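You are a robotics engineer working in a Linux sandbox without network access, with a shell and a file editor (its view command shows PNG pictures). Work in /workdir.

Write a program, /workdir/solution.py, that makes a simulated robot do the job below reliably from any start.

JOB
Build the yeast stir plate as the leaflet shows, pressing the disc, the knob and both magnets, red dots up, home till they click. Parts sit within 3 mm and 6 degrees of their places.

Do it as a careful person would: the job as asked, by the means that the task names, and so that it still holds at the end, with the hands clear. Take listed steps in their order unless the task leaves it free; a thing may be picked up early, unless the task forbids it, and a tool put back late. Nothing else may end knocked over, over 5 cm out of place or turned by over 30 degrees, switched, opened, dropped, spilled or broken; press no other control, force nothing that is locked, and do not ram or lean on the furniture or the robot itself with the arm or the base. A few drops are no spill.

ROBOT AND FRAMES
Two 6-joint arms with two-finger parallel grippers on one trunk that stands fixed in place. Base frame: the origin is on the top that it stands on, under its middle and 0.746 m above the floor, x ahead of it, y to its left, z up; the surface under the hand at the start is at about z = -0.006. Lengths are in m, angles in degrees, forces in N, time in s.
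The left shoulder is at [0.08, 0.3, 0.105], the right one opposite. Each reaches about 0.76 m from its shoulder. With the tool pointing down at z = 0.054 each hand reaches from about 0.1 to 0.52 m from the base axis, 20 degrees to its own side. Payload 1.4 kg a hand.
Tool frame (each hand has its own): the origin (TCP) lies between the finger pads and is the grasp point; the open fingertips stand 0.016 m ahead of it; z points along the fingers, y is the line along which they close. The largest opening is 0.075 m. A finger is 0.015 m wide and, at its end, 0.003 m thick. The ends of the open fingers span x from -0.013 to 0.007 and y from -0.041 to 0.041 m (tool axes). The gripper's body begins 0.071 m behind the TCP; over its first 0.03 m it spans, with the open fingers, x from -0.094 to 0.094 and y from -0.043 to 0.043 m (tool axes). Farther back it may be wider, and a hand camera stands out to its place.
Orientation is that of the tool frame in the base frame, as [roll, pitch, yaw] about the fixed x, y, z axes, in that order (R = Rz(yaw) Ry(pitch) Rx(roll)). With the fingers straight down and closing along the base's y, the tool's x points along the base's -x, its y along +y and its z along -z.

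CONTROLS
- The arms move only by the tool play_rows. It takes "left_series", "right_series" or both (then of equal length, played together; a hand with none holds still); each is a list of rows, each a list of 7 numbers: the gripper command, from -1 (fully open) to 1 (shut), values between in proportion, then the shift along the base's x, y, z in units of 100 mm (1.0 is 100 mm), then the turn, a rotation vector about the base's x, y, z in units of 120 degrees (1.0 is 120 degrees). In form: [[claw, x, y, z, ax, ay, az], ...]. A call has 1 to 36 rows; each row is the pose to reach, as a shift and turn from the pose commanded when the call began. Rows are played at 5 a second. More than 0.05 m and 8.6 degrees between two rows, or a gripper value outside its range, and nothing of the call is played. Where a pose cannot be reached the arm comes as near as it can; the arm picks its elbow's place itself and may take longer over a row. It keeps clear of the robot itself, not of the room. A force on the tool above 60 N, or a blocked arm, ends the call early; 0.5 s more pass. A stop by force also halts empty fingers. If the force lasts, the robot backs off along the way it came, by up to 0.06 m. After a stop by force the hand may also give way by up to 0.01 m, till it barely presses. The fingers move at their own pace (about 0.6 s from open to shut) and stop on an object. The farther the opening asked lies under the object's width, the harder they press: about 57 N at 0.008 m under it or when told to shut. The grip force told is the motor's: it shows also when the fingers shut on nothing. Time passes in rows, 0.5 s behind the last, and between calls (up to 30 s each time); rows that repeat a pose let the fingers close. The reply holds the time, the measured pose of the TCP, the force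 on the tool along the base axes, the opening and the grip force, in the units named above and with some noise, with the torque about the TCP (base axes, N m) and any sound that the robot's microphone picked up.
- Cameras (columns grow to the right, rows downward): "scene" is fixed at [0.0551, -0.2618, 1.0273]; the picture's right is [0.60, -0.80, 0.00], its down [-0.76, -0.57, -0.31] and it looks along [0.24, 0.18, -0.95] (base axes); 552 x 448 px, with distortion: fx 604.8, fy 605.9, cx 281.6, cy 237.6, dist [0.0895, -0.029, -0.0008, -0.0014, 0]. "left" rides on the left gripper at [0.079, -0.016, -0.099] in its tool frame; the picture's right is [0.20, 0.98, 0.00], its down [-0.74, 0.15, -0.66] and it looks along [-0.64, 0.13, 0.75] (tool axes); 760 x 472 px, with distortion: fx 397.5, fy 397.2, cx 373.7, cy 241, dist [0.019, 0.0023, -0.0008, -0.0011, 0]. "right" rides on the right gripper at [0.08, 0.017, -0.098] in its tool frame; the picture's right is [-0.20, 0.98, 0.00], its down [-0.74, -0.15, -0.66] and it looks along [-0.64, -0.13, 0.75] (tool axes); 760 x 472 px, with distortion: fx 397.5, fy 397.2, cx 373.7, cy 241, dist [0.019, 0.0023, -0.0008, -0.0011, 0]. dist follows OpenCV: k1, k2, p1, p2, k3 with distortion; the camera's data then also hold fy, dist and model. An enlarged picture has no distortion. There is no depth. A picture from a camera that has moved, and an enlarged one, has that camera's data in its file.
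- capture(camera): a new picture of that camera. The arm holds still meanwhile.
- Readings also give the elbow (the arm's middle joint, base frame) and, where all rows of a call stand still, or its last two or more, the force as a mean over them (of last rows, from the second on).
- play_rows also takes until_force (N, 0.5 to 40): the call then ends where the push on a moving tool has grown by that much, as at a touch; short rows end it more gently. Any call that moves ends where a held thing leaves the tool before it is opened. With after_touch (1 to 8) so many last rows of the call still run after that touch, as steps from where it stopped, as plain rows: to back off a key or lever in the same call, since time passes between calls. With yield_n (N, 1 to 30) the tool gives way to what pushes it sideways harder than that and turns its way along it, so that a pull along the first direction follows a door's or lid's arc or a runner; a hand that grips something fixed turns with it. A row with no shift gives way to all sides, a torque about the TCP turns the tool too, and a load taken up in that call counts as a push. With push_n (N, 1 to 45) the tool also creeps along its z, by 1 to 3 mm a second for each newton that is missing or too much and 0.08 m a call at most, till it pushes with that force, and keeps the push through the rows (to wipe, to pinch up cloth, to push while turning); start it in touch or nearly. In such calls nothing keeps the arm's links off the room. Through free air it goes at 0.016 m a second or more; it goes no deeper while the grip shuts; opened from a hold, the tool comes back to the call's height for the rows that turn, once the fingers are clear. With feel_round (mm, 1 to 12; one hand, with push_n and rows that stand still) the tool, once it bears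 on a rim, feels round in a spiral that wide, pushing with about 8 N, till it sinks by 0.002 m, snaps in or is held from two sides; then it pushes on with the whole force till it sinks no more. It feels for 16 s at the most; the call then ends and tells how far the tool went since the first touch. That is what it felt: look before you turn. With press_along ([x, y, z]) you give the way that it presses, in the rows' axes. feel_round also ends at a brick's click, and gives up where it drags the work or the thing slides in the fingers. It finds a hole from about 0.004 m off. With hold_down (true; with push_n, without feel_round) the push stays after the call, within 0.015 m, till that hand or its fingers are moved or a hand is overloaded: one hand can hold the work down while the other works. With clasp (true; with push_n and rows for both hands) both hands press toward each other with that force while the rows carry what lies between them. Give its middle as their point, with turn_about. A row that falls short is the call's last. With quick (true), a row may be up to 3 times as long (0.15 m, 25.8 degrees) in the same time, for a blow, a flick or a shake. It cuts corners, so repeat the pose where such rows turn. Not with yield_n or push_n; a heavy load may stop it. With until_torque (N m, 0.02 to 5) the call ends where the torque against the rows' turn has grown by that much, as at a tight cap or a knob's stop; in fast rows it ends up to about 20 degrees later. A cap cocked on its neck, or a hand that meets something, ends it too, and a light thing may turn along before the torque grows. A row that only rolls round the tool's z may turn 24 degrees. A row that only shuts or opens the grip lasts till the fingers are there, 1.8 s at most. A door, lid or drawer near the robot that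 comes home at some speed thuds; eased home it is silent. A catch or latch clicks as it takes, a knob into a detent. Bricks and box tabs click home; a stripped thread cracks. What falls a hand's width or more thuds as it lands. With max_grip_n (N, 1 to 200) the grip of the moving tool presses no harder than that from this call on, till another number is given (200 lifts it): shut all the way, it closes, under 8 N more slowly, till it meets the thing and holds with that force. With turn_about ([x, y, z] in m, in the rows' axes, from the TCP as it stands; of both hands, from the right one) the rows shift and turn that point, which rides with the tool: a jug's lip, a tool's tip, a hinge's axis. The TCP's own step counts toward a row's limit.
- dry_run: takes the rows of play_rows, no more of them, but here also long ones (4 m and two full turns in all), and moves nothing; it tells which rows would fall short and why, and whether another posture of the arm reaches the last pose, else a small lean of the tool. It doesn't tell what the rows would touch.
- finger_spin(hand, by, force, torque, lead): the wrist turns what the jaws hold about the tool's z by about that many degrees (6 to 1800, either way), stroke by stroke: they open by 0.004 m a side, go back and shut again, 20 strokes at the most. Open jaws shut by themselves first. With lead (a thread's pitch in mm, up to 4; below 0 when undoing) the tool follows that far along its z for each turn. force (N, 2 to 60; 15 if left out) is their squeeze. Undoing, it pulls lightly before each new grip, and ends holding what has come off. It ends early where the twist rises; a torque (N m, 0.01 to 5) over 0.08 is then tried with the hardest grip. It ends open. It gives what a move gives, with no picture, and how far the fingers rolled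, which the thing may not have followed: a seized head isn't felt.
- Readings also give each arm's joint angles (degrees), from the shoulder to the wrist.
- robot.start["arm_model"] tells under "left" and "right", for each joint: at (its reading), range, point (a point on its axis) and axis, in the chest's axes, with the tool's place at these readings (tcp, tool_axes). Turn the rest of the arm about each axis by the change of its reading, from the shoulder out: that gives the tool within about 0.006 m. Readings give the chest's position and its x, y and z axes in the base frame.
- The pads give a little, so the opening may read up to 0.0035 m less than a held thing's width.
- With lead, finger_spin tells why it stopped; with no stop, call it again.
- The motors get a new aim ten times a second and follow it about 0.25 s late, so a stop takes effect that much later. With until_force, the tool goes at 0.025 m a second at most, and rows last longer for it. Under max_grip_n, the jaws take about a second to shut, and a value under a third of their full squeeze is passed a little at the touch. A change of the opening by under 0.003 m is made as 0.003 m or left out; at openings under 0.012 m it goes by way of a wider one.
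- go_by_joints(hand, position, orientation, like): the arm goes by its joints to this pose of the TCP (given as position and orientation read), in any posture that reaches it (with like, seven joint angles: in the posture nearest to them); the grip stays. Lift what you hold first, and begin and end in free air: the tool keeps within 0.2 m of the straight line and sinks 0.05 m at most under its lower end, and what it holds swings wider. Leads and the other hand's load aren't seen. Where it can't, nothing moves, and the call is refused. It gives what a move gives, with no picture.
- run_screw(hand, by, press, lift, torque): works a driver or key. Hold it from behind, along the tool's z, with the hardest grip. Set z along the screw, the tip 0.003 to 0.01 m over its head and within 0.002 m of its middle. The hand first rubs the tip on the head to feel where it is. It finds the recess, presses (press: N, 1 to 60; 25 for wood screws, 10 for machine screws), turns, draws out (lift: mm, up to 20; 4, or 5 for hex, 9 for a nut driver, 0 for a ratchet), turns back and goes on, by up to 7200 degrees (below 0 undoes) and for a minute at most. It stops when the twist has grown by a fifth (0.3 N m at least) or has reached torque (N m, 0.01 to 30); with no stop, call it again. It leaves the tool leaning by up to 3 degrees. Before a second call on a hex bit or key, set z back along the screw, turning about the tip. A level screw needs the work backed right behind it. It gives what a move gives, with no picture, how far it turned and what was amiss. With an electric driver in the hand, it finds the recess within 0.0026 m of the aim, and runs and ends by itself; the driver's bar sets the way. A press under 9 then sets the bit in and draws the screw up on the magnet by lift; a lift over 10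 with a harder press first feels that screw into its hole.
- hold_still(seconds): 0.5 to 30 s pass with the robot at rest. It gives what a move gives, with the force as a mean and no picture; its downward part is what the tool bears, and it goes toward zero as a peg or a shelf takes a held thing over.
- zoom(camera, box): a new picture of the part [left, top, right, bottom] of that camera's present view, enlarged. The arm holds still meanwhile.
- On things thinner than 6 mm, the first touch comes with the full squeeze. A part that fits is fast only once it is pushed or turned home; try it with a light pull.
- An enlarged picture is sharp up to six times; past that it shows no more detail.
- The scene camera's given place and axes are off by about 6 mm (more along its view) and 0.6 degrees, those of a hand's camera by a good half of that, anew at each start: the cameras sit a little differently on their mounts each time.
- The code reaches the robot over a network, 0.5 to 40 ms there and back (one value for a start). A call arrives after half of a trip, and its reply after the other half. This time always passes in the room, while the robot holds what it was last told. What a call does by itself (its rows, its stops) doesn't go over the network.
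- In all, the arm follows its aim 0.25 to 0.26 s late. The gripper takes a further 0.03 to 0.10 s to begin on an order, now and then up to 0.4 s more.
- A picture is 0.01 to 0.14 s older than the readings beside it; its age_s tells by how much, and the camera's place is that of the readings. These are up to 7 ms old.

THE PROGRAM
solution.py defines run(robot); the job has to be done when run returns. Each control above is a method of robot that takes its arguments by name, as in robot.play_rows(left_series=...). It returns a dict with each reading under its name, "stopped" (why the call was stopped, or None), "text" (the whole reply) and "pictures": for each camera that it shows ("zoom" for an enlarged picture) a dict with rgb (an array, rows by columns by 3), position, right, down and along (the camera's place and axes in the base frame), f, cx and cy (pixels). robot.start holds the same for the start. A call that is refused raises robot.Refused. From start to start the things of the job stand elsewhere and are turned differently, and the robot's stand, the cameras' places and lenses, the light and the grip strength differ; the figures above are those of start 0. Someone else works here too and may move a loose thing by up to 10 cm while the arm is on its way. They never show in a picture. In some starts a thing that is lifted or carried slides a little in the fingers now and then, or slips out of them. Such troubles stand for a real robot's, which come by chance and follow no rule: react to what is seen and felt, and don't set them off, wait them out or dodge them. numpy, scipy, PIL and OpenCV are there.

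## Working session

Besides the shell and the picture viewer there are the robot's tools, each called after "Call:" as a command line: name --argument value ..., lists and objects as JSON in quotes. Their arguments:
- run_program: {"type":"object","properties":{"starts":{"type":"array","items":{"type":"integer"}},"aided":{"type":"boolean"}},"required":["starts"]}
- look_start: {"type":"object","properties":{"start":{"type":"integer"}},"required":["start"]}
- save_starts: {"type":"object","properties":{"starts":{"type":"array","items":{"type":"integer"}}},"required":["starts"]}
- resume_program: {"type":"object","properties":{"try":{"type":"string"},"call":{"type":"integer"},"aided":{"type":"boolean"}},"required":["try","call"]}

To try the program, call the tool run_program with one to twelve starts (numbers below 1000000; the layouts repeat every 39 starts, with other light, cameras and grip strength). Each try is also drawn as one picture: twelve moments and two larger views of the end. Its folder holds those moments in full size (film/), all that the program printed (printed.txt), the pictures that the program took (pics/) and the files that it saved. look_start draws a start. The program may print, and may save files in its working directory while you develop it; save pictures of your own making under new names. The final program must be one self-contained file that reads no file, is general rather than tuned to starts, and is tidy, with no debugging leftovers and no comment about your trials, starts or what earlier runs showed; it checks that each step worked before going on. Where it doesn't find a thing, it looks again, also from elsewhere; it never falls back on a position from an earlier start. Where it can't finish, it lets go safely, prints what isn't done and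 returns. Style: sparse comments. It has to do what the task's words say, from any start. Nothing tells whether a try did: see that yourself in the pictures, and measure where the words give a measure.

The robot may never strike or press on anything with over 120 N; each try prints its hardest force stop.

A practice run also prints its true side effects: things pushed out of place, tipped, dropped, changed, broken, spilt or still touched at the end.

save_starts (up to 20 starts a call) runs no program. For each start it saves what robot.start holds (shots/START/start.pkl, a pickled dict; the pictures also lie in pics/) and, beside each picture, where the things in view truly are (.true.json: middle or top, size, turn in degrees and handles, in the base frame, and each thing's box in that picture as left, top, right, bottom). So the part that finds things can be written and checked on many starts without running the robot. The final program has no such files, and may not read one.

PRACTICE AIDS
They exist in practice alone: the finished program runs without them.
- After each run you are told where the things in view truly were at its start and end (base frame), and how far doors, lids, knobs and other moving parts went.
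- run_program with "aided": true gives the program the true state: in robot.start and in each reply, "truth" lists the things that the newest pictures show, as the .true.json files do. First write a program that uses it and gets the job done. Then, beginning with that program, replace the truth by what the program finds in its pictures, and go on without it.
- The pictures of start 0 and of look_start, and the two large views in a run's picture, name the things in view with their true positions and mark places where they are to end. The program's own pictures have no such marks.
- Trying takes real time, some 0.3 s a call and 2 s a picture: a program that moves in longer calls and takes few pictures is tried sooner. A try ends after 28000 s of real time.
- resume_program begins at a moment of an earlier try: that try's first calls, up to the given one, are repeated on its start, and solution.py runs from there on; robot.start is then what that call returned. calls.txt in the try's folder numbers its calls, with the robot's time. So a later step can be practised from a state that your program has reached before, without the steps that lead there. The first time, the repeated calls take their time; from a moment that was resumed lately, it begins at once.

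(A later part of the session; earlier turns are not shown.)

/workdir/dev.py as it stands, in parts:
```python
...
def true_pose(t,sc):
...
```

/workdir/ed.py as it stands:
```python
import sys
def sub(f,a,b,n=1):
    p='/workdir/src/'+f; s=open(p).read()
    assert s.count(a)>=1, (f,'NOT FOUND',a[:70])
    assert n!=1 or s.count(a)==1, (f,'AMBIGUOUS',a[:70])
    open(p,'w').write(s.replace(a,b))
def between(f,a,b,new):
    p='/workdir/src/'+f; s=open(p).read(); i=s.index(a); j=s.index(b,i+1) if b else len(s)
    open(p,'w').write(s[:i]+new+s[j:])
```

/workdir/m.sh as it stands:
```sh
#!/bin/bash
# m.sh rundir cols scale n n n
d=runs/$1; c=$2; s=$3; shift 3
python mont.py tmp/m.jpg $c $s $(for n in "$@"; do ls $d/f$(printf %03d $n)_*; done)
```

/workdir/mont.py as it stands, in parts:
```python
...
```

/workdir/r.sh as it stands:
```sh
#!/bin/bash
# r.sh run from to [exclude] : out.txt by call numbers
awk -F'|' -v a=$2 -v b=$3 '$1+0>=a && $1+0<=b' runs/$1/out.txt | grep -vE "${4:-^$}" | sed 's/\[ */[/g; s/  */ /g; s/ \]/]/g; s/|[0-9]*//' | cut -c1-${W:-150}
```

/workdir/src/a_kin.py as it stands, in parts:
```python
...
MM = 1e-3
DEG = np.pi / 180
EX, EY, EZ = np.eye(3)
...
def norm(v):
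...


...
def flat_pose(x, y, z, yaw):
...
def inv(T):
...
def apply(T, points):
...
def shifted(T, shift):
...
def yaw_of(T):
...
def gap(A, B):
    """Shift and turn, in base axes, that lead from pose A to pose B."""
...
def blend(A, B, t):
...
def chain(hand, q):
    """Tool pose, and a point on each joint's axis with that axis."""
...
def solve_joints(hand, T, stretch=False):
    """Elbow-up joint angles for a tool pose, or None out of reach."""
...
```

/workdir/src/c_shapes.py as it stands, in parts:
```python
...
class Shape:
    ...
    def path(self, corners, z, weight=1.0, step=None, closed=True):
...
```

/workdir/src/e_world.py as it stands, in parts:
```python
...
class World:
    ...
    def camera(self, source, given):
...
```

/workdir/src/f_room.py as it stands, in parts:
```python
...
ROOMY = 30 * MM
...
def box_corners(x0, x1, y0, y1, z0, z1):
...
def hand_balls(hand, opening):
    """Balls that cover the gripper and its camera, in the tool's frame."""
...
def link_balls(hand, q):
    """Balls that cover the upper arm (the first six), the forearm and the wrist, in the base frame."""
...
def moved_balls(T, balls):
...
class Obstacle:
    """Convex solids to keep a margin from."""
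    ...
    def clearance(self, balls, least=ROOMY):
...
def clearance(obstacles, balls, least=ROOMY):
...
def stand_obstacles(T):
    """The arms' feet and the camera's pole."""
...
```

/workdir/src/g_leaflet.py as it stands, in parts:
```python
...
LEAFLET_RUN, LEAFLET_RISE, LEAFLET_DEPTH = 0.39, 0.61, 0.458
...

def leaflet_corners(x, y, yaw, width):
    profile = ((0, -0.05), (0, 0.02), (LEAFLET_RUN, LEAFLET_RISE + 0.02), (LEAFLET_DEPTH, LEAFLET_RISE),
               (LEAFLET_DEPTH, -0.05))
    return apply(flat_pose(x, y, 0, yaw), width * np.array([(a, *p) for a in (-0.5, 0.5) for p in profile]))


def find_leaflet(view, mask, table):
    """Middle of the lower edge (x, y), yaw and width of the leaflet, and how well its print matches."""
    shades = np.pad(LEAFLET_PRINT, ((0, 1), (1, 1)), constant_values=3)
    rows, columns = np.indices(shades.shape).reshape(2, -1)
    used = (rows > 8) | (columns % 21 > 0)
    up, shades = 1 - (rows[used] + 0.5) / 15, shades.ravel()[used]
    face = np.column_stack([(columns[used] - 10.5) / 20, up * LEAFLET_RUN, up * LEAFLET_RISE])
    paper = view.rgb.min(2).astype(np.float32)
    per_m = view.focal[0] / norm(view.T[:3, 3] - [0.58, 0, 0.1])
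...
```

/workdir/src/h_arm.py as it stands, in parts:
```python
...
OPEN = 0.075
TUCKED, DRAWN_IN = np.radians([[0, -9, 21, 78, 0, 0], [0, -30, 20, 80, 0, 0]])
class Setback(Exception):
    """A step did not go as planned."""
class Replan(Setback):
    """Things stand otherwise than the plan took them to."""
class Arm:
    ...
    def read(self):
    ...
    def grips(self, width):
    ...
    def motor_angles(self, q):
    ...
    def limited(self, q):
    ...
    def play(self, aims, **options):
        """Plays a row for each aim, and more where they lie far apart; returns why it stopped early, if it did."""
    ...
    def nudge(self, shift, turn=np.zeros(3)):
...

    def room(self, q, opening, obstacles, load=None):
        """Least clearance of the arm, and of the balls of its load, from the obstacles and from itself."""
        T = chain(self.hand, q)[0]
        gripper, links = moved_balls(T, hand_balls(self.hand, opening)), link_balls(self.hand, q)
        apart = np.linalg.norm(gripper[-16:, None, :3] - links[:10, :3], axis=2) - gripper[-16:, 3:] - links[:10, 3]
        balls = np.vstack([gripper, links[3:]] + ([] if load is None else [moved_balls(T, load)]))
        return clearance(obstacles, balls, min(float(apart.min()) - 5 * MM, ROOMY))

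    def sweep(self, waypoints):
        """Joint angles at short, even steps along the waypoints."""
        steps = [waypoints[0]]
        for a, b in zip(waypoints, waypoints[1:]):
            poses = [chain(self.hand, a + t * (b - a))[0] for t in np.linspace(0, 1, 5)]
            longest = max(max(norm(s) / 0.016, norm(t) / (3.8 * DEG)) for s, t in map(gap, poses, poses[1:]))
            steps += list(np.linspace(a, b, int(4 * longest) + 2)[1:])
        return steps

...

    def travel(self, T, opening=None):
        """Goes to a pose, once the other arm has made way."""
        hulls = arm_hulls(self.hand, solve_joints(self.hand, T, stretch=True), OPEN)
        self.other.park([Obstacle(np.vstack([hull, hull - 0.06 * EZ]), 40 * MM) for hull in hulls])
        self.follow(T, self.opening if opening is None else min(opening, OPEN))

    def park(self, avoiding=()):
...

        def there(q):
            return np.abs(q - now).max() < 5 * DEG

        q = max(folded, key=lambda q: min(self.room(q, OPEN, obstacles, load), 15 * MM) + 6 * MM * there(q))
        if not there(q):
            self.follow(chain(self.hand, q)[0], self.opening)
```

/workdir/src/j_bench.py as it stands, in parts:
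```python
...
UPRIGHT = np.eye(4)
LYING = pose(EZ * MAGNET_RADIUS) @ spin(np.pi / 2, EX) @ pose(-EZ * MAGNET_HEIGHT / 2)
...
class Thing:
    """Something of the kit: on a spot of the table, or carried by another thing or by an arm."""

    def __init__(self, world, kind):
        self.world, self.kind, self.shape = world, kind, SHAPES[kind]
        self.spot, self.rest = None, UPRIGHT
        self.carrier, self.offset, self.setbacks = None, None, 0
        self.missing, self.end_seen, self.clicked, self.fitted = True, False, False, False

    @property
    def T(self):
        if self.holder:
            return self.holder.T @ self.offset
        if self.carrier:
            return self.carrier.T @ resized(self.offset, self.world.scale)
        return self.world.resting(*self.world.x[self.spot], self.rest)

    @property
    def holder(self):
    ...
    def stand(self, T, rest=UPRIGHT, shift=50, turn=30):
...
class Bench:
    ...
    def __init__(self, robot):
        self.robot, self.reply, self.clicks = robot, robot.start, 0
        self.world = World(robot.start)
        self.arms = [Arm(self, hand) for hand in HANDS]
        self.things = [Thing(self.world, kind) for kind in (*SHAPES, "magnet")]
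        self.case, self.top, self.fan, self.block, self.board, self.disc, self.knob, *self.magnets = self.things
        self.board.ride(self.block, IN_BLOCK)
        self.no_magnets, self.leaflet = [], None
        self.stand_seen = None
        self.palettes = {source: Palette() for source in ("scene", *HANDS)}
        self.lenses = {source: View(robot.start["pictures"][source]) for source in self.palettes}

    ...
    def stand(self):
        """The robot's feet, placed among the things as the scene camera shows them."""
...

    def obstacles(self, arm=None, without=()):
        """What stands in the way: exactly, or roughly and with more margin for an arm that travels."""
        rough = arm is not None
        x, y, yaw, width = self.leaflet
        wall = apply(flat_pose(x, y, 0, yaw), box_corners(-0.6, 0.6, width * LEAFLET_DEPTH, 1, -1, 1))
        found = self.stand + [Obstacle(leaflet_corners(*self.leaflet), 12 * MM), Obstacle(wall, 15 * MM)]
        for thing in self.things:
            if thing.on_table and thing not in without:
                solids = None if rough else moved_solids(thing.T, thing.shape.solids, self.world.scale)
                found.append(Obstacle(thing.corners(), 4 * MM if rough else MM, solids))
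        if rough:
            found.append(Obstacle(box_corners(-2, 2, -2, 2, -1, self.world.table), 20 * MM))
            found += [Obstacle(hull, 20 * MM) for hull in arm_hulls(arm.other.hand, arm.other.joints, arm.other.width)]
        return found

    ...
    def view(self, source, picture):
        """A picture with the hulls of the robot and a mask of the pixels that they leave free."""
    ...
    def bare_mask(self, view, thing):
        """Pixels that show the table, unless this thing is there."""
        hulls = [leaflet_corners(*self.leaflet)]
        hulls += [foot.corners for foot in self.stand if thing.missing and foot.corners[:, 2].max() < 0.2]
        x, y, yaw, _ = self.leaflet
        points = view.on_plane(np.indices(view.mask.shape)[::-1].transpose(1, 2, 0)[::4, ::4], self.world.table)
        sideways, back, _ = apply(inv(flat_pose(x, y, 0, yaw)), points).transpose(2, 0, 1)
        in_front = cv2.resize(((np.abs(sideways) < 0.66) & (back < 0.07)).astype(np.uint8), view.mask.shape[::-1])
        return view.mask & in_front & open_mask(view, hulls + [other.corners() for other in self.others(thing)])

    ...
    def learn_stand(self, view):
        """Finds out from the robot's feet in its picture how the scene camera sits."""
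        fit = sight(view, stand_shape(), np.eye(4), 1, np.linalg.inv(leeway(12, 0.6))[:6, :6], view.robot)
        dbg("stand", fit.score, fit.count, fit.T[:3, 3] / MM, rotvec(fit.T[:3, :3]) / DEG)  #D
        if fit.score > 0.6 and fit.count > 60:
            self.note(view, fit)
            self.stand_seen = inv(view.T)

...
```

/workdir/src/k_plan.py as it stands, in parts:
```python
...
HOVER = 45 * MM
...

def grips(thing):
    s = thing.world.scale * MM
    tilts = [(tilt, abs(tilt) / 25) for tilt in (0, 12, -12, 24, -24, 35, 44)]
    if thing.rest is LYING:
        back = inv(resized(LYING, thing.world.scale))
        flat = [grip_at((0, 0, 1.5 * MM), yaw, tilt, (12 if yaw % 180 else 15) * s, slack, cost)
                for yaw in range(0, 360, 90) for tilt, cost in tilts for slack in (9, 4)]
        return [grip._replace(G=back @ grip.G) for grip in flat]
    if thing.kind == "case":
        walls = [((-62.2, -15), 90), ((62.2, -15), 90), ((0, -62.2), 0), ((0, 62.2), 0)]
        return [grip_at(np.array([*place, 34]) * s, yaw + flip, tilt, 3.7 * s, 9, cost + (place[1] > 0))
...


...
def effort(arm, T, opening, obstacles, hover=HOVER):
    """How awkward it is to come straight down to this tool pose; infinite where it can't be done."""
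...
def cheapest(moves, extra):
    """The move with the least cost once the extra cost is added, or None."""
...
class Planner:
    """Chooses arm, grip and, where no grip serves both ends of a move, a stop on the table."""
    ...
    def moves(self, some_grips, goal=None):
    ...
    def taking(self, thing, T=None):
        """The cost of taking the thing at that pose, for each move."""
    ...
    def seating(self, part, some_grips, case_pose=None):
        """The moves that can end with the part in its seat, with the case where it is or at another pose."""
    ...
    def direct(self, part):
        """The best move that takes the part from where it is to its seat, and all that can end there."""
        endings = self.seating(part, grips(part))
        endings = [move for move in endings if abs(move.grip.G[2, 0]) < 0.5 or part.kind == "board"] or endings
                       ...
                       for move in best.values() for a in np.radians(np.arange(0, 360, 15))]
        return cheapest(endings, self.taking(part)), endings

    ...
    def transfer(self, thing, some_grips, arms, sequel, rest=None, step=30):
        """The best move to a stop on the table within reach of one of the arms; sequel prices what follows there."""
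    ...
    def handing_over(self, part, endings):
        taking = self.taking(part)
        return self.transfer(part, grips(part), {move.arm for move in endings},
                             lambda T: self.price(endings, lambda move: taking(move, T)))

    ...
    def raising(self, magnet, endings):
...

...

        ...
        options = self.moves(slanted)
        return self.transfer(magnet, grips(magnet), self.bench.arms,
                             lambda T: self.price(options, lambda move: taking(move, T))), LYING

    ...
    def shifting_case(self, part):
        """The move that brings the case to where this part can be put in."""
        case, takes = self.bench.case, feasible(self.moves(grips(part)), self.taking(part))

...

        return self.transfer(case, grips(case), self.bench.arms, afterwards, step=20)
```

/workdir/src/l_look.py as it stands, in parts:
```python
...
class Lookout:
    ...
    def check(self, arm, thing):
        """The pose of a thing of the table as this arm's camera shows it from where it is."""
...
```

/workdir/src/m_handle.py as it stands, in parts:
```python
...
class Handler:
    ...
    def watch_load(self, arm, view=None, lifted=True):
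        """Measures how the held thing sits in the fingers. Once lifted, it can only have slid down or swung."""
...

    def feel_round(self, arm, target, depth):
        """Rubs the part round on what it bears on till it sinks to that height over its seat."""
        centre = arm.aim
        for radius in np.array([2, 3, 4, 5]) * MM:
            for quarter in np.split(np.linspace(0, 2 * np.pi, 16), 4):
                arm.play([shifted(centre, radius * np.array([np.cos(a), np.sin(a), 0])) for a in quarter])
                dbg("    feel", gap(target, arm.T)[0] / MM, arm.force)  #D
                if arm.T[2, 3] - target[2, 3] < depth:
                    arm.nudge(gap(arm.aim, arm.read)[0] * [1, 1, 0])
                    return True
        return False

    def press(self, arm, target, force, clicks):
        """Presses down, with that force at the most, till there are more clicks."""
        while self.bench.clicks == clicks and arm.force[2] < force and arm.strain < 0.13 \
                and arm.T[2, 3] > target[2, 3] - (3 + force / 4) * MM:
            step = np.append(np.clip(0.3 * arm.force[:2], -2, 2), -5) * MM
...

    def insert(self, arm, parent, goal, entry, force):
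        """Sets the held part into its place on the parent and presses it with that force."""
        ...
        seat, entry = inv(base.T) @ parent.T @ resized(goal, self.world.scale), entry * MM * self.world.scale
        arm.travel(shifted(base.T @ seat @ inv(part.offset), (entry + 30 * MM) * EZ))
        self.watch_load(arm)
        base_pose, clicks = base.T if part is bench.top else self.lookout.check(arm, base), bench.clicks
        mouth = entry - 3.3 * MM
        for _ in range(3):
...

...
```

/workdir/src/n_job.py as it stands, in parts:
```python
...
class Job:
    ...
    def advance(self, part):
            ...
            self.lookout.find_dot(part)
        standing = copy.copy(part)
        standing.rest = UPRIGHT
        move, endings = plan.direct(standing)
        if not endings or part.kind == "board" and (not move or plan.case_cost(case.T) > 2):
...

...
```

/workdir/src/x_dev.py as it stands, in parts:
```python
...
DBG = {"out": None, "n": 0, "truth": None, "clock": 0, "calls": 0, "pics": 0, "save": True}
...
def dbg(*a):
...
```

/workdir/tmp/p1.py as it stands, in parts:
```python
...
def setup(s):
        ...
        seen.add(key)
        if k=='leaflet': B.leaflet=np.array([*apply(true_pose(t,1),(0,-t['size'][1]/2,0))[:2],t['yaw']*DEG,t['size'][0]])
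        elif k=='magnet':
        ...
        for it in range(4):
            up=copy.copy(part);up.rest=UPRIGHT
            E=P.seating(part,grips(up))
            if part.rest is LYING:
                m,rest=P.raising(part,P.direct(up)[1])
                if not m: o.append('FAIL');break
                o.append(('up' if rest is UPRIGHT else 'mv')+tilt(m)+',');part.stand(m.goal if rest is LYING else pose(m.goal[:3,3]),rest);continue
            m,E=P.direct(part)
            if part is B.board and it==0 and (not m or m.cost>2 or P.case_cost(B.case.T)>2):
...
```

View /workdir/runs/030_start6/film.png

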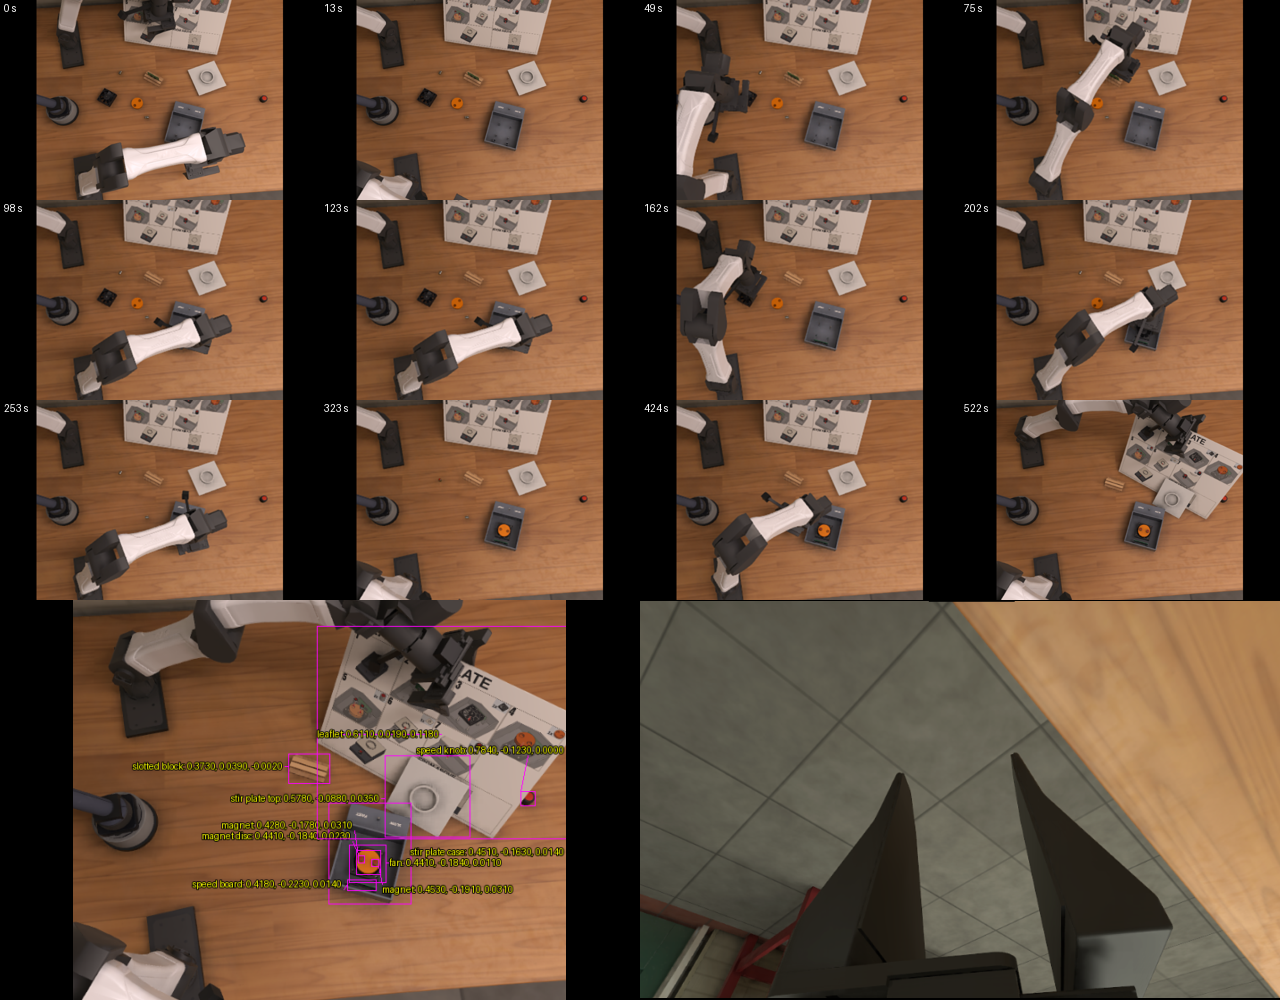

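```bash
cd /workdir && W=330 ./r.sh 030_start8 130 143 "TRUTH|state|register|low "; grep -E "^1(39|4[0-4]) " runs/030_start8/calls.txt; ./r.sh 028_start8 169 186 "TRUTH|state|register|low " | head -9; for f in $(grep -l "left the tool\|has slipped" runs/*/out.txt); do echo $f; grep -B4 -m1 "left the tool\|has slipped" $f | grep -v "fit \|pick" | sed 's/\[ */[/g; s/  */ /g' | cut -c1-130; done; ./r.sh 030_start2 349 600 "TRUTH|state|register|low |feel|block|knob|held" | head -50
```

```text
130 fit f054 fan 0.95 n257 1.0
130 FIT fan left 2.259 24.0
132 fit f055 fan 0.97 n256 1.0
132 pick fan [0.26 -0.67 0.02] [-0. -0. -0.11]
135 fit f056 fan 0.96 n264 1.0
135 pick fan [0.27 -0.56 0.15] [-0. -0. -0.1]
139 width 61.2 62.081 [0.74 0.73 2.25]
140 held f057 fan 0.66 n159 [0.26 0.31 2.09] [0.4 -0.78 0.29]
143 TEXT ['stopped in row 11 (left hand): the held thing left the tool; the commanded pose is now the measured one']
143 SETBACK the arm was stopped on its way
139 173.7 s play_rows
140 173.8 s zoom
141 175.4 s play_rows
142 176.5 s play_rows
143 179.6 s play_rows
144 180.6 s play_rows
169 fit f060 fan 0.94 n250 1.0
169 FIT fan left 2.259 24.0
171 fit f061 fan 0.96 n254 1.0
171 pick fan [0.74 0.5 0.54] [-0. 0. -0.]
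174 fit f062 fan 0.97 n266 1.0
174 pick fan [0.69 0.1 0.36] [-0. 0. 0.05]
179 width 61.2 62.084 [-1.01 -0. -0.23]
180 held f063 fan 0.97 n238 [-1.1 0.23 -0.54] [0.31 0.33 0.11]
184 held f064 fan 0.95 n231 [0.14 -0.42 0.01] [-0.06 -0.04 -0.16]
runs/024_start10/out.txt
120|163 width 59.7 60.957 [-0.12 0.21 0.58]
121|163 held f054 fan 0.97 n237 [0.58 0.02 0.24] [-0.41 0.38 0.23]
123|166 TEXT ['stopped in row 3 (left hand): the held thing left the tool; the commanded pose is now the measured one']
runs/024_start3/out.txt
122|165 width 61.9 62.853 [0. 0.17 0.24]
123|165 held f047 fan 0.97 n232 [-0.23 0.18 0.44] [0.57 0.57 -0.21]
126|170 TEXT ['stopped in row 7 (left hand): the held thing left the tool; the commanded pose is now the measured one']
runs/030_start8/out.txt
139|174 width 61.2 62.081 [0.74 0.73 2.25]
140|174 held f057 fan 0.66 n159 [0.26 0.31 2.09] [0.4 -0.78 0.29]
143|180 TEXT ['stopped in row 11 (left hand): the held thing left the tool; the commanded pose is now the measured one']
349 SEATED magnet [-0.02 -0.02 -0.03] [-0.04 0.05 -0.] True
349 fit f109 magnet 0.97 n110 1.0
349 FIT top right 1.193 -0.0
352 fit f110 top 0.93 n217 0.765
352 pick top [-2.93 2.45 -1.55] [0. 0. 0.09]
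355 fit f111 top 0.93 n224 0.623
355 pick top [-1.4 2.69 -0.98] [0. 0. 0.11]
359 width 54.0 54.398 [-0.25 0.46 -0.04]
368 fit f115 case 0.13 n5 [-0.16 0.04 0.15]
368 SETBACK the case is not clearly seen
380 fit f116 case 0.77 n950 1.0
380 FIT top right 0.024 -0.384
398 fit f121 case 0.48 n49 [1.41 0.23 0.58]
398 line [1.88 -0.2 -8.72] [0.22 -0.12 0.05]
401 fit f123 case 0.75 n75 [0.66 1.84 -0.41]
401 line [0.38 1.25 -9.26] [-0.25 0.58 0.52]
408 fit f125 case 0.63 n64 [0.48 0.36 -0.48]
408 line [0.58 0.19 -9.52] [-0.05 0.52 0.51]
416 lowered [0.13 0.04 7.21] [1.3 0.6 3.]
441 fit f127 case 0.66 n66 [0.04 -0.19 -0.19]
441 line [0.47 0.27 -9.46] [0.49 0.53 0.04]
449 lowered [1.03 1.37 7.86] [0.4 1.4 4.4]
472 fit f129 case 0.64 n56 [0.38 -0.72 -0.04]
472 line [0.05 -1.33 -8.55] [0.37 0.28 -0.13]
483 fit f131 case 0.65 n64 [-0.27 0.78 -0.11]
483 line [-0.05 0.87 -9.9] [0.03 0.05 0.19]
488 fit f133 case 0.64 n64 [-0.15 0.36 -0.19]
488 line [-0.61 0.16 -9.14] [0.04 0.11 0.02]
495 lowered [0.68 0.64 8.43] [-0.1 0.1 2.7]
512 SETBACK the top does not go in
524 fit f134 case 0.77 n951 1.0
524 FIT top right 0.024 -1.112
531 fit f139 case 0.76 n76 [1.97 2.43 -0.11]
531 line [2.09 2.71 -8.44] [0.1 0.4 0.16]
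535 fit f141 case 0.76 n76 [0.18 0.1 -0.25]
535 line [0.37 0.63 -9.24] [0.04 0.07 -0.16]
538 fit f143 case 0.75 n74 [-0.14 0.19 -0.06]
538 line [-0.21 0.01 -9.78] [-0.04 0.22 -0.13]
546 lowered [0.29 1.2 7.46] [1.4 1.3 5.5]
573 fit f145 case 0.73 n74 [-0.35 0.08 -0.06]
573 line [-0.46 0.14 -8.79] [0.11 0.39 0.1]
581 lowered [0.36 0.26 6.98] [1.5 1.6 4.]
592 lowered [0.12 0.62 1.3] [0.2 -1.3 5.5]
593 press [-2.81 1.46 1.1] [2.7 0.5 10.9]
599 fit f146 case 0.82 n274 1.0
600 SEATED top [-0.11 0.28 0.43] [0.37 -0.21 0.23] False
600 fit f147 top 0.92 n220 0.827
```

```bash
cd /workdir && ./r.sh 030_start2 409 432 "TRUTH|state|register|held" | cut -d' ' -f2- | tr '\n' ';'; echo; ./r.sh 030_start2 539 556 "TRUTH|state|register|held"| cut -d' ' -f2- | tr '\n' ';'; echo;  ./r.sh 030_start2 574 592 "TRUTH|state|register|held"| cut -d' ' -f2- | tr '\n' ';'; grep TRUTH runs/030_start2/out.txt | tail -16 | cut -c1-60| tr '\n' ';'; ./m.sh 030_start2 3 1 115 124 125; sed -n '/^def top_shape/,/^def knob/p' src/c_shapes.py
```

```text
low [-0.18 0.12 8.51] 0.076 [0.8 0.3 -0.9];low [0.12 0.13 8.31] 0.956 [2.5 2.9 0.7];low [0.03 0.14 7.81] 1.53 [-1.7 -1.4 -1.];low [-0.27 0.33 7.31] 2.11 [0.8 -1. 2.1];low [0.64 -0.04 7.51] 3.389 [0.2 -1.8 0.2];low [0.24 0.04 7.51] 4.47 [1.8 1.5 2.6];low [0.44 0.05 7.31] 5.349 [-1.5 -1.2 2.3];low [0.13 0.04 7.21] 6.333 [1.3 0.6 3.];lowered [0.13 0.04 7.21] [1.3 0.6 3.];feel [-0.39 1.12 7.11] [-0.7 -1.8 4.1];feel [-0.49 1.02 7.21] [1.8 1.8 3.5];feel [0.63 0.25 7.31] [0.1 -0.5 3.];feel [0.84 0.26 7.11] [-1.8 -0.9 3.4];feel [0.71 2.14 7.02] [0.8 -1.2 2.7];feel [-0.73 3.1 6.72] [0.8 0.3 2.2];feel [0.61 1.84 6.43] [-0.6 -0.2 1.6];feel [1.23 2.06 6.95] [-2.9 -0.9 2.7];feel [0.58 4.13 6.94] [-0.2 -2.2 1.];feel [-0.56 4.69 6.43] [1.1 0.3 2.3];feel [1.21 2.95 5.95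] [-0.2 2.3 0.6];feel [1.93 3.27 6.97] [-2.7 -1. 4.4];feel [1.45 5.93 7.04] [-1.3 -1.6 1.8];feel [-0.59 5.97 6.13] [3.1 0.9 1.7];feel [1.4 3.55 5.86] [-1.9 -0.6 1.6];feel [2.23 3.77 6.99] [-2. -1.1 2.3];
low [0.5 0.39 9.98] 1.28 [0. -1.1 -0.1];low [0.2 0.39 9.08] 1.457 [0. -0.9 0.3];low [0.62 0.41 7.97] 1.431 [0.4 0.1 -0.2];low [0.81 0.91 7.77] 2.31 [0.6 0.5 0.2];low [1.01 0.61 7.76] 3.384 [-1.3 -1.2 0.6];low [0.71 0.91 7.77] 4.473 [0.8 0.5 2.7];low [0.29 1.2 7.66] 5.442 [1.5 0.9 3.8];low [0.29 1.2 7.46] 6.321 [1.4 1.3 5.5];lowered [0.29 1.2 7.46] [1.4 1.3 5.5];feel [0. 1.3 7.68] [-0.9 -1.5 2.4];feel [-0.11 1.59 7.38] [2. 1.9 5.3];feel [0.41 1.2 6.98] [-0.5 0.3 2.6];feel [0.93 0.93 7.08] [-2. -1.5 1.3];feel [0.4 2.1 7.48] [-0.3 -1.2 1.8];feel [-0.24 2.97 7.19] [0.9 0.3 4.];feel [0.81 1.51 6.59] [-0.9 0.6 2.];feel [2.02 2.04 7.] [-1.3 -1.3 1.9];feel [0.68 3.5 7.6] [-1. -2.2 2.1];feel [-0.46 4.46 6.59] [2.1 0.5 4.];
low [0.89 -0.82 7.99] 0.278 [0.6 2.9 1.7];low [-0.24 0.15 7.49] 0.857 [1.9 0.4 0.7];low [-0.04 0.06 7.28] 1.726 [-1. -3.1 -1.5];low [0.67 0.07 7.08] 2.605 [0.5 0.8 2.];low [0.15 0.46 6.97] 3.585 [1.1 0.4 2.3];low [0.15 0.46 6.97] 4.665 [-0.8 -0.2 2.];low [0.36 0.37 6.97] 5.745 [1.2 0.7 4.2];low [0.36 0.26 6.98] 6.828 [1.5 1.6 4.];lowered [0.36 0.26 6.98] [1.5 1.6 4.];feel [0.46 0.27 6.98] [-0.3 -0.6 3.3];feel [-0.37 0.64 6.77] [1. 0.5 3.2];feel [0.76 -0.23 6.88] [1.7 1.8 3.6];feel [0.99 -0.11 6.48] [-1.2 -1. 3.2];feel [-0.04 0.56 6.78] [-1. -2.5 3.1];feel [-3.03 0.74 2.57] [3.1 2.9 2.4];low [-0.01 0.3 2.27] 1.599 [0.4 -0.3 1.6];low [0.1 0.5 2.07] 3.208 [1.1 -1.2 1.9];low [0. 0.6 1.58] 4.516 [1.3 -0.5 2.6];low [0.12 0.62 1.3] 6.032 [0.2 -1.3 5.5];lowered [0.12 0.62 1.3] [0.2 -1.3 5.5];349|415   TRUTH magnet(-13.7,1.3 z35.1 yaw87 tilt0) magnet(1;398|472   TRUTH top(-3.1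,2.3 z53.1 yaw89 tilt0);401|474   TRUTH top(-2.4,1.5 z52.1 yaw89 tilt0);408|479   TRUTH top(-3.2,-0.7 z52.1 yaw90 tilt0);441|513   TRUTH top(-3.2,-0.7 z51.0 yaw91 tilt1);472|545   TRUTH top(-1.8,-2.3 z50.0 yaw91 tilt1);483|553   TRUTH top(-4.7,-0.7 z51.0 yaw90 tilt1);488|556   TRUTH top(-4.8,-2.2 z50.0 yaw91 tilt1);531|602   TRUTH top(-2.3,3.0 z51.0 yaw90 tilt0);535|604   TRUTH top(-2.5,-0.0 z52.1 yaw90 tilt0);538|606   TRUTH top(-2.5,-1.5 z53.1 yaw90 tilt0);573|641   TRUTH top(-2.5,-1.5 z51.0 yaw90 tilt0);600|667   TRUTH top(0.5,-0.2 z44.6 yaw90 tilt0);631|699   TRUTH knob(-1.3,-93.4 z42.5 yaw47 tilt1);658|727   TRUTH knob(-1.2,-91.9 z30.8 yaw47 tilt0);669|733   TRUTH board(0.1,47.9 z6.4 yaw-180 tilt0) fan(0.6,1;def top_shape(half=64, under=6.5, face=8.8, top=20, out=28.9, inner=24.8):
    s = Shape(3)
    s.prism(square(half), under, face)
    s.path(square(half), face)
    s.path(square(half), under, 0.4, 6)
    s.cone(0, 0, face, top, out, out, 0.5)
    s.ring(0, 0, top, out)
    s.ring(0, 0, top, inner)
    s.ring(0, 0, face, out, 0.5)
    s.prism(square(59.5), 0, under)
    s.painted((-55, -35, 35, 55), (-55, -20, 20, 55), (face,))
    return s


def knob_shape(r=13.8, side=16.5, top=19, top_r=11, cap=8.9, r1=13.4):
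```

View /workdir/tmp/m.jpg

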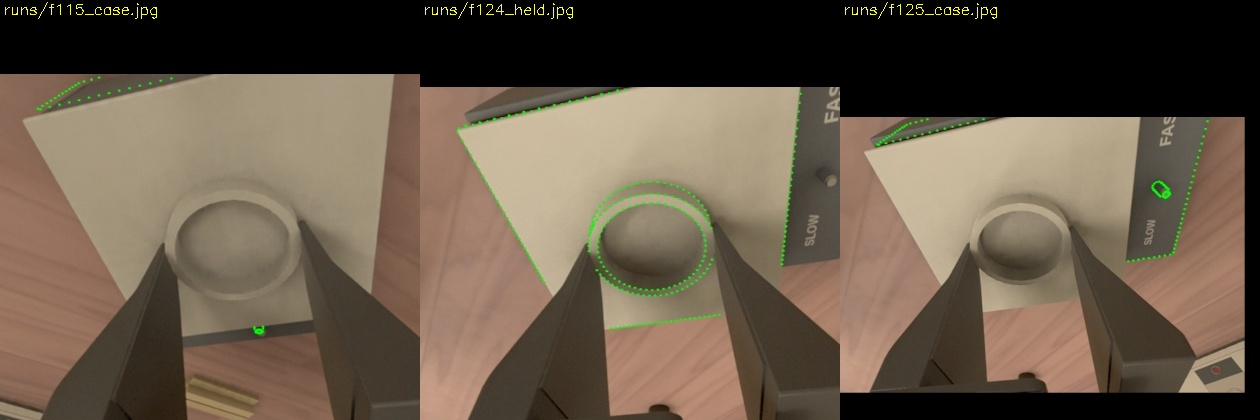

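```bash
cd /workdir && cat > tmp/e1.py <<'EOF'
from ed import *
# no copy of the part
sub('k_plan.py','def grips(thing):','def grips(thing, rest):')
sub('k_plan.py','''    if thing.rest is LYING:
        back''','''    if rest is LYING:
        back''')
sub('k_plan.py','endings = self.seating(part, grips(part))','endings = self.seating(part, grips(part, UPRIGHT))')
sub('k_plan.py','return cheapest(endings, self.taking(part)), endings','return part.rest is UPRIGHT and cheapest(endings, self.taking(part)), endings')
sub('k_plan.py','self.transfer(part, grips(part),','self.transfer(part, grips(part, part.rest),')
sub('k_plan.py','self.transfer(magnet, grips(magnet),','self.transfer(magnet, grips(magnet, LYING),')
sub('k_plan.py','self.moves(grips(part)), self.taking(part))','self.moves(grips(part, part.rest)), self.taking(part))')
sub('k_plan.py','grips(case),','grips(case, UPRIGHT),')
sub('n_job.py','''        standing = copy.copy(part)
        standing.rest = UPRIGHT
        move, endings = plan.direct(standing)''','''        move, endings = plan.direct(part)''')
# route
between('h_arm.py','    def room(','    def sweep(','''    def balls(self, q, opening, load):
        T = chain(self.hand, q)[0]
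        carried = [] if load is None else [moved_balls(T, load)]
        return np.vstack([link_balls(self.hand, q), *carried, moved_balls(T, hand_balls(self.hand, opening))])

    def room(self, q, opening, obstacles, load=None):
        """Least clearance of the arm, and of the balls of its load, from the obstacles and from itself."""
        balls = self.balls(q, opening, load)
        apart = np.linalg.norm(balls[-16:, None, :3] - balls[:10, :3], axis=2) - balls[-16:, 3:] - balls[:10, 3]
        return clearance(obstacles, balls[3:], min(float(apart.min()) - 5 * MM, ROOMY))

''')
between('h_arm.py','    def sweep(','    def travel(','''    def sweep(self, a, b, step=16 * MM, angle=3.8 * DEG):
        """Joint angles at short, even steps from a to b."""
        poses = [chain(self.hand, a + t * (b - a))[0] for t in np.linspace(0, 1, 5)]
        longest = max(max(norm(shift) / step, norm(turn) / angle) for shift, turn in map(gap, poses, poses[1:]))
        return list(np.linspace(a, b, int(4 * longest) + 2)[1:])

    def route(self, T, opening):
        """Waypoints of the lowest way to a pose that clears everything: up, across (folded if need be) and down."""
        obstacles, load = self.bench.obstacles(self), self.load.balls() if self.load else None
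        columns = [[self.limited(solve_joints(self.hand, shifted(end, 0.02 * k * EZ), stretch=True)) for k in range(9)]
                   for end in (self.T, T)]
        bodies = [[self.balls(q, opening, load) for q in column] for column in columns]
        for obstacle in obstacles:  # no more margin than both ends leave
            obstacle.margin += min(0, *(max(map(obstacle.clearance, body)) - 12 * MM for body in bodies))
        rooms = [np.array([self.room(q, opening, obstacles, load) for q in column]) for column in columns]
        wanted = min(8 * MM, *(room.max() - MM for room in rooms))
        levels = sorted(itertools.product(*(np.flatnonzero(room > wanted) for room in rooms)), key=lambda p: sum(p) + 0.1 * max(p))
        ways = [(pair, 0, TUCKED) for pair in levels[:40]]
        ways += [(pair, share, fold) for share, fold in ((0.35, TUCKED), (0.8, TUCKED), (1, DRAWN_IN)) for pair in levels[:40:5]]
        ways += [(pair, 1, np.radians([0, *angles, 0, 0])) for angles in itertools.product((-10, -35, 10), (10, -10, -30), (80, 55))
                 for pair in levels[::len(levels) // 3 + 1] + levels[-1:]]
        best = (min(wanted, 0), None)
        for (i, j), share, fold in ways:
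            a, b = columns[0][i], columns[1][j]
            across = [a, *(q + share * (fold - q) * [0, 1, 1, 1, 1, 0] for q in (a, b) if share), b]
            steps, least = [q for leg in zip(across, across[1:]) for q in self.sweep(*leg)], ROOMY
            for q in steps[2::4] + steps[::4] + steps[1::2]:
                least = min(least, self.room(q, opening, obstacles, load))
                if least <= best[0]:
                    break
            else:
                best = least, columns[0][:i:3] + across + columns[1][:j:3][::-1]
                if least > wanted:
                    break
        if best[1] is None:
            raise Setback("no free way for the arm")
        return best[1]

    def follow(self, T, opening):
        waypoints = self.route(T, max(opening, self.width))
        steps = [q for a, b in zip(waypoints, waypoints[1:]) for q in self.sweep(a, b, 32 * MM, 7.5 * DEG) + [b]]
        aims = [chain(self.hand, self.motor_angles(q))[0] for q in steps]
        self.opening = opening
        if self.play([blend(self.aim, aims[0], 0.5)] + aims):
            raise Setback("the arm was stopped on its way")
        if self.strain > 12 * MM:
            self.aim = self.read

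''')
sub('h_arm.py','''        def there(q):
            return np.abs(q - now).max() < 5 * DEG

        q = max(folded, key=lambda q: min(self.room(q, OPEN, obstacles, load), 15 * MM) + 6 * MM * there(q))
        if not there(q):''','''        def there(q):
            return np.abs(q - now).max() < 5 * DEG

        def merit(q):
            behind_leaflet = (inv(self.bench.leaflet.T) @ chain(self.hand, q)[0])[1, 3] > 0
            return min(self.room(q, OPEN, obstacles, load), 15 * MM) + (4 * there(q) - 10 * behind_leaflet) * MM

        q = max(folded, key=merit)
        if not there(q):''')
# leaflet follows the scene camera
s=open('src/g_leaflet.py').read(); print(s[s.index('def find_leaflet'):])
EOF
PYTHONPATH=. python tmp/e1.py; grep -n "leaflet" src/[h-w]_*.py | cut -c1-190
```

```text
def find_leaflet(view, mask, table):
    """Middle of the lower edge (x, y), yaw and width of the leaflet, and how well its print matches."""
    shades = np.pad(LEAFLET_PRINT, ((0, 1), (1, 1)), constant_values=3)
    rows, columns = np.indices(shades.shape).reshape(2, -1)
    used = (rows > 8) | (columns % 21 > 0)
    up, shades = 1 - (rows[used] + 0.5) / 15, shades.ravel()[used]
    face = np.column_stack([(columns[used] - 10.5) / 20, up * LEAFLET_RUN, up * LEAFLET_RISE])
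    paper = view.rgb.min(2).astype(np.float32)
    per_m = view.focal[0] / norm(view.T[:3, 3] - [0.58, 0, 0.1])

    def match(image, places, yaw, width):
        local = apply(inv(view.T) @ flat_pose(0, 0, table, yaw), face * width) + (places @ view.T[:2, :3])[:, None]
        sampled = cv2.remap(image, view.pixels(local.astype(np.float32)).astype(np.float32), None, cv2.INTER_LINEAR)
        seen, weight = sampled[..., 0], sampled[..., 1]
        count = weight.sum(1, keepdims=True) + 1e-6
        a, b = (v - (v * weight).sum(1, keepdims=True) / count for v in (seen, shades))
        spread = np.sqrt(((a * a + 30) * weight).sum(1) * (b * b * weight).sum(1)) + 1e-6
        return (a * b * weight).sum(1) / spread * np.minimum(count[:, 0] / 150, 1) ** 0.5

    coarse, fine = (np.dstack([cv2.GaussianBlur(paper, (0, 0), blur * per_m), mask]) for blur in (9 * MM, 5 * MM))
    places = level_shifts(0.5, 0.018)[:, :2] * [1, 1.1] + [0.45, 0]
    places = places[(places[:, 0] > 0.2) & (places[:, 0] < 0.8)]
    guesses = []
    for yaw in np.radians(np.arange(-210, 31, 6)):
        scores = match(coarse, places, yaw, 0.415)
        guesses.append((scores.max(), *places[scores.argmax()], yaw, 0.415))

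    def misfit(v):
        return -match(fine, v[None, :2], v[2], v[3])[0] + 10 * (v[3] - 0.415) ** 2

    steps = np.vstack([np.zeros(4), np.diag([0.01, 0.01, 0.05, 0.015])])
    best = min((optimize.minimize(misfit, guess[1:], method="Nelder-Mead", options=dict(
        initial_simplex=guess[1:] + steps, xatol=1e-3, fatol=1e-3)) for guess in sorted(guesses)[-6:]),
        key=lambda result: result.fun)
    return best.x, -best.fun

src/h_arm.py:200:            behind_leaflet = (inv(self.bench.leaflet.T) @ chain(self.hand, q)[0])[1, 3] > 0
src/h_arm.py:201:            return min(self.room(q, OPEN, obstacles, load), 15 * MM) + (4 * there(q) - 10 * behind_leaflet) * MM
src/i_spot.py:47:    def learn(self, view, mask, leaflet, table):
src/i_spot.py:49:        printed = 1 - open_mask(view, [leaflet])
src/j_bench.py:92:        self.no_magnets, self.leaflet = [], None
src/j_bench.py:123:        x, y, yaw, width = self.leaflet
src/j_bench.py:125:        found = self.stand + [Obstacle(leaflet_corners(*self.leaflet), 12 * MM), Obstacle(wall, 15 * MM)]
src/j_bench.py:176:        solids = view.robot + [hull_planes(leaflet_corners(*self.leaflet))]
src/j_bench.py:183:        hulls = [leaflet_corners(*self.leaflet)]
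src/j_bench.py:185:        x, y, yaw, _ = self.leaflet
src/j_bench.py:193:    def learn_leaflet(self, view):
src/j_bench.py:194:        place, score = find_leaflet(view, view.mask, self.world.table)
src/j_bench.py:195:        dbg("leaflet", place, score)  #D
src/j_bench.py:197:            self.leaflet = place
src/j_bench.py:200:        self.palettes[view.source].learn(view, view.mask, leaflet_corners(*self.leaflet), self.world.table)
src/k_plan.py:178:        x, y, yaw, _ = bench.leaflet
src/k_plan.py:179:        before_leaflet = apply(flat_pose(x, y, 0, yaw), box_corners(-0.38, 0.38, -0.38, 0, 0, 0))
src/k_plan.py:180:        edges = hull_planes(np.vstack([self.footing, before_leaflet[:, :2]]))
src/l_look.py:13:        bench.learn_leaflet(bench.view("scene", pictures["scene"]))
src/l_look.py:19:        bench.learn_leaflet(bench.overview("scene"))
src/l_look.py:20:        if bench.leaflet is None:
src/l_look.py:21:            raise Setback("the leaflet is not in sight")
src/l_look.py:27:        bench.learn_leaflet(bench.overview("scene"))
src/l_look.py:29:        bench.learn_leaflet(bench.overview("scene"))
```

```bash
cd /workdir && cat > tmp/e1.py <<'EOF'
from ed import *
between('g_leaflet.py','def leaflet_corners','def find_leaflet','''class Fixture:
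    """Something that stays put. It keeps its place in a picture as that picture's camera gets better known."""

    def __init__(self, world, view, T):
        self.world, self.camera, self.seen = world, (view.source, view.given), inv(view.T) @ T

    @property
    def T(self):
        T = self.world.camera(*self.camera) @ self.seen
        return flat_pose(*T[:2, 3], 0, yaw_of(T))


class Leaflet(Fixture):
    def __init__(self, world, view, x, y, yaw, width):
        super().__init__(world, view, flat_pose(x, y, 0, yaw))
        self.width = width

    def corners(self):
        profile = ((0, -0.05), (0, 0.02), (LEAFLET_RUN, LEAFLET_RISE + 0.02), (LEAFLET_DEPTH, LEAFLET_RISE),
                   (LEAFLET_DEPTH, -0.05))
        return apply(self.T, self.width * np.array([(a, *p) for a in (-0.5, 0.5) for p in profile]))

    def wall(self):
        return apply(self.T, box_corners(-0.9, 0.9, self.width * LEAFLET_DEPTH, 1, -1, 1))


''')
sub('j_bench.py','''        x, y, yaw, width = self.leaflet
        wall = apply(flat_pose(x, y, 0, yaw), box_corners(-0.6, 0.6, width * LEAFLET_DEPTH, 1, -1, 1))
        found = self.stand + [Obstacle(leaflet_corners(*self.leaflet), 12 * MM), Obstacle(wall, 15 * MM)]
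''','''        found = stand_obstacles(self.stand.T)
        found += [Obstacle(self.leaflet.corners(), (30 if rough else 12) * MM), Obstacle(self.leaflet.wall(), 15 * MM)]
''')
between('j_bench.py','    @property\n    def stand(self)','    def obstacles(','')
sub('j_bench.py','''        self.stand_seen = None
''','''        self.stand = Fixture(self.world, self.world.view("scene", robot.start["pictures"]["scene"]), UPRIGHT)
''')
sub('j_bench.py','self.stand_seen = inv(view.T)','self.stand = Fixture(self.world, view, UPRIGHT)')
sub('j_bench.py','leaflet_corners(*self.leaflet)','self.leaflet.corners()',0)
sub('j_bench.py','for foot in self.stand if','for foot in stand_obstacles(self.stand.T) if')
sub('j_bench.py','''        x, y, yaw, _ = self.leaflet
''','')
sub('j_bench.py','inv(flat_pose(x, y, 0, yaw))','inv(self.leaflet.T)')
sub('j_bench.py','self.leaflet = place','self.leaflet = Leaflet(self.world, view, *place)')
sub('k_plan.py','''        x, y, yaw, _ = bench.leaflet
        before_leaflet = apply(flat_pose(x, y, 0, yaw), ''','''        before_leaflet = apply(bench.leaflet.T, ''')
# look at the case beside the held top
sub('m_handle.py','''        arm.travel(shifted(base.T @ seat @ inv(part.offset), (entry + 30 * MM) * EZ))
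        self.watch_load(arm)
        base_pose, clicks = base.T if part is bench.top else self.lookout.check(arm, base), bench.clicks
''','''        hover = shifted(base.T @ seat @ inv(part.offset), (entry + 30 * MM) * EZ)
        if part is bench.top:  # held aside at first, it leaves half of the case in sight
            asides = [shifted(hover, side * MM * base.T[:3, 1] - 10 * MM * EZ) for side in (55, -55, 30, -30, 0)]
            hover = min(asides, key=lambda T: effort(arm, T, arm.width, bench.obstacles(), 0) > 2)
        arm.travel(hover)
        self.watch_load(arm)
        base_pose, clicks = self.lookout.check(arm, base), bench.clicks
        if norm(gap(planned, base_pose @ seat)[0]) > 15 * MM or norm(gap(planned, base_pose @ seat)[1]) > 10 * DEG:
            raise Replan(f"the {base.kind} has moved")
''')
sub('m_handle.py','''        hover = shifted(base.T @ seat @ inv''','''        planned = base.T @ seat
        hover = shifted(planned @ inv''')
between('m_handle.py','    def feel_round(','    def press(','''    def feel_round(self, arm, target, depth):
        """Rubs the part round on what it bears on till it sinks to that height over its seat."""
        centre = arm.aim
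        for radius in np.array([2, 3, 4, 5]) * MM:
            visited = []
            for quarter in np.split(np.linspace(0, 2 * np.pi, 16), 4):
                arm.play([shifted(centre, radius * np.array([np.cos(a), np.sin(a), 0])) for a in quarter])
                visited.append(gap(target, arm.T)[0])
                dbg("    feel", visited[-1] / MM, arm.force)  #D
                if visited[-1][2] < depth:
                    arm.nudge(gap(arm.aim, centre)[0] / 2)
                    return True
            centre = shifted(centre, -np.mean(visited, axis=0) * [1, 1, 0])
        return False

''')
EOF
PYTHONPATH=. python tmp/e1.py && ./build.sh dev && python - <<'EOF'
s=open('/workdir/tmp/p1.py').read()
s=s.replace("B.leaflet=np.array([*apply(true_pose(t,1),(0,-t['size'][1]/2,0))[:2],t['yaw']*DEG,t['size'][0]])","B.leaflet=Leaflet(W,W.view('scene',r.start['pictures']['scene']),*apply(true_pose(t,1),(0,-t['size'][1]/2,0))[:2],t['yaw']*DEG,t['size'][0])")
s=s.replace("            up=copy.copy(part);up.rest=UPRIGHT\n            E=P.seating(part,grips(up))\n","").replace("P.direct(up)","P.direct(part)")
open('/workdir/tmp/p1.py','w').write(s)
EOF
export OMP_NUM_THREADS=1 OPENBLAS_NUM_THREADS=1; cat > tmp/p5.py <<'EOF'
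import sys; sys.path.insert(0,'/workdir');sys.path.insert(0,'/workdir/tmp')
from p1 import *
DBG['out']=open('/dev/null','w')
B=setup(6);P=Planner(B);a=B.arms[0]
m=cheapest(P.moves(grips(B.top,UPRIGHT)),P.taking(B.top));print(m.arm.hand)
t=time.time();print(np.array(m.arm.route(shifted(B.top.T@m.grip.G,HOVER*EZ),OPEN))/DEG,time.time()-t)
t=time.time();print(np.array(a.route(chain('left',TUCKED+[0.7,0,0,0,0,0])[0],OPEN))/DEG,time.time()-t)
EOF
python tmp/p5.py; ./r.sh 030_start18 403 463 "TRUTH|state|register|low |case|block|knob|magnet"; ./r.sh 030_start18 620 722 "TRUTH|state|register|low |fit|held" | awk 'NR%2==0 || !/press/' | cut -d' ' -f2- | tr '\n' ';'
```

```text
2529 solution.py
left
[[-11.99  25.46 -15.24  80.95   0.25 -11.98]
 [-11.99  28.72 -34.03  87.     0.25 -11.98]
 [-27.02  58.93 -55.56  52.04   5.71   8.2 ]] 0.05767321586608887
[[-11.99  25.46 -15.24  80.95   0.25 -11.98]
 [-11.99  28.72 -34.03  87.     0.25 -11.98]
 [-11.99 -30.    20.    80.     0.   -11.98]
 [ 40.11 -30.    20.    80.     0.     0.  ]
 [ 40.11  -9.    21.    78.    -0.     0.  ]] 0.13610315322875977
403 DRAG top right 4.688 [-0.12 -0.03 0.]
406 fit f136 top 0.86 n263 1.0
428 lowered [0.42 -0.15 -1.23] [-12. -4.3 2.6]
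429 dragged [-97.53 -26.05 -10.36] [4.5 0.7 1.6]
433 fit f137 top 0.39 n107 0.729
434 fit f138 top 0.42 n113 0.67
435 fit f139 top 0.84 n230 1.0
435 REPLAN the top is not where it was
435 DRAG top right 4.467 [-0.12 -0.03 0.]
437 fit f140 top 0.88 n271 1.0
455 lowered [0.24 0.09 -0.88] [-1.6 -0.2 2.4]
456 dragged [-100.74 -27.92 -10.71] [4.5 0.4 1.]
460 fit f141 top 0.38 n104 0.685
461 fit f142 top 0.35 n98 0.752
462 fit f143 top 0.43 n64 0.915
462 fit f144 top 0.82 n232 1.0
462 REPLAN the top is not where it was
462 transfer top 2 25 0.541
462 CARRY top right 3.535 [0.41 -0.12 -0.01]
line [-0.02 -0.54 -14.09] [0.02 0.4 -0.15];lowered [0.32 -0.23 12.05] [-1.8 0.3 0.9];feel [0.69 0.56 12.06] [0.8 -0.2 1.9];feel [0.04 -0.73 11.93] [1.1 0. 1.9];feel [-0.03 -1.42 12.07] [-2.2 2.3 0.9];feel [0.52 0.27 11.9] [-2.4 1.3 0.8];feel [0.99 0.97 12.27] [1.2 -2.3 3.5];feel [0.04 -0.72 12.03] [2.6 -0.1 4.1];feel [0.17 -1.21 11.87] [-2.2 2.5 1.1];feel [0.83 -0.12 11.91] [-1.9 0.6 0.9];feel [1.39 0.68 12.16] [2.8 -1.8 3.2];feel [-0.06 -0.92 11.86] [1.1 0.2 2.8];feel [-2.03 -1.46 6.52] [-5.2 2.9 -1.6];lowered [0.46 -0.07 0.84] [5.5 -2.5 7.];press [-2.07 -1.92 0.13] [1.9 -0.2 8.5];press [-2.1 -1.22 -0.43] [2.1 -0.4 12.];press [-2.21 -1.41 -1.07] [1. -0.3 16.2];press [-2.42 -1.7 -1.76] [-2.4 1. 18.3];press [-2.55 -1.4 -2.76] [-4.1 1.4 21.5];SEATED knob [-0.34 0.05 0.78] [0.37 -1.03 -0.04] False;lowered [0.53 -0.23 -1.45] [1. -1.4 4.6];press [0.53 -0.12 -1.55] [1.1 -1.3 6.6];press [0.43 -0.1 -2.71] [-3.2 0.6 8.6];press [0.13 -0.09 -3.05] [-1.6 -0.1 14.5];press [-0.06 -0.46 -3.74] [-4. -1.7 16.6];press [-0.22 -0.83 -4.29] [-3.6 -0.6 21.6];press [-1.09 -1. -5.11] [-5.5 0.8 23.7];press [-1.39 -1.08 -8.38] [-7.5 2.4 25.5];press [-2.88 -1.18 -11.62] [-8.5 1.5 29.5];TEXT ['heard: snap'];SEATED knob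 [0.15 0.45 0.78] [-0.17 0.06 0.] True;END cpu 72.992;
```

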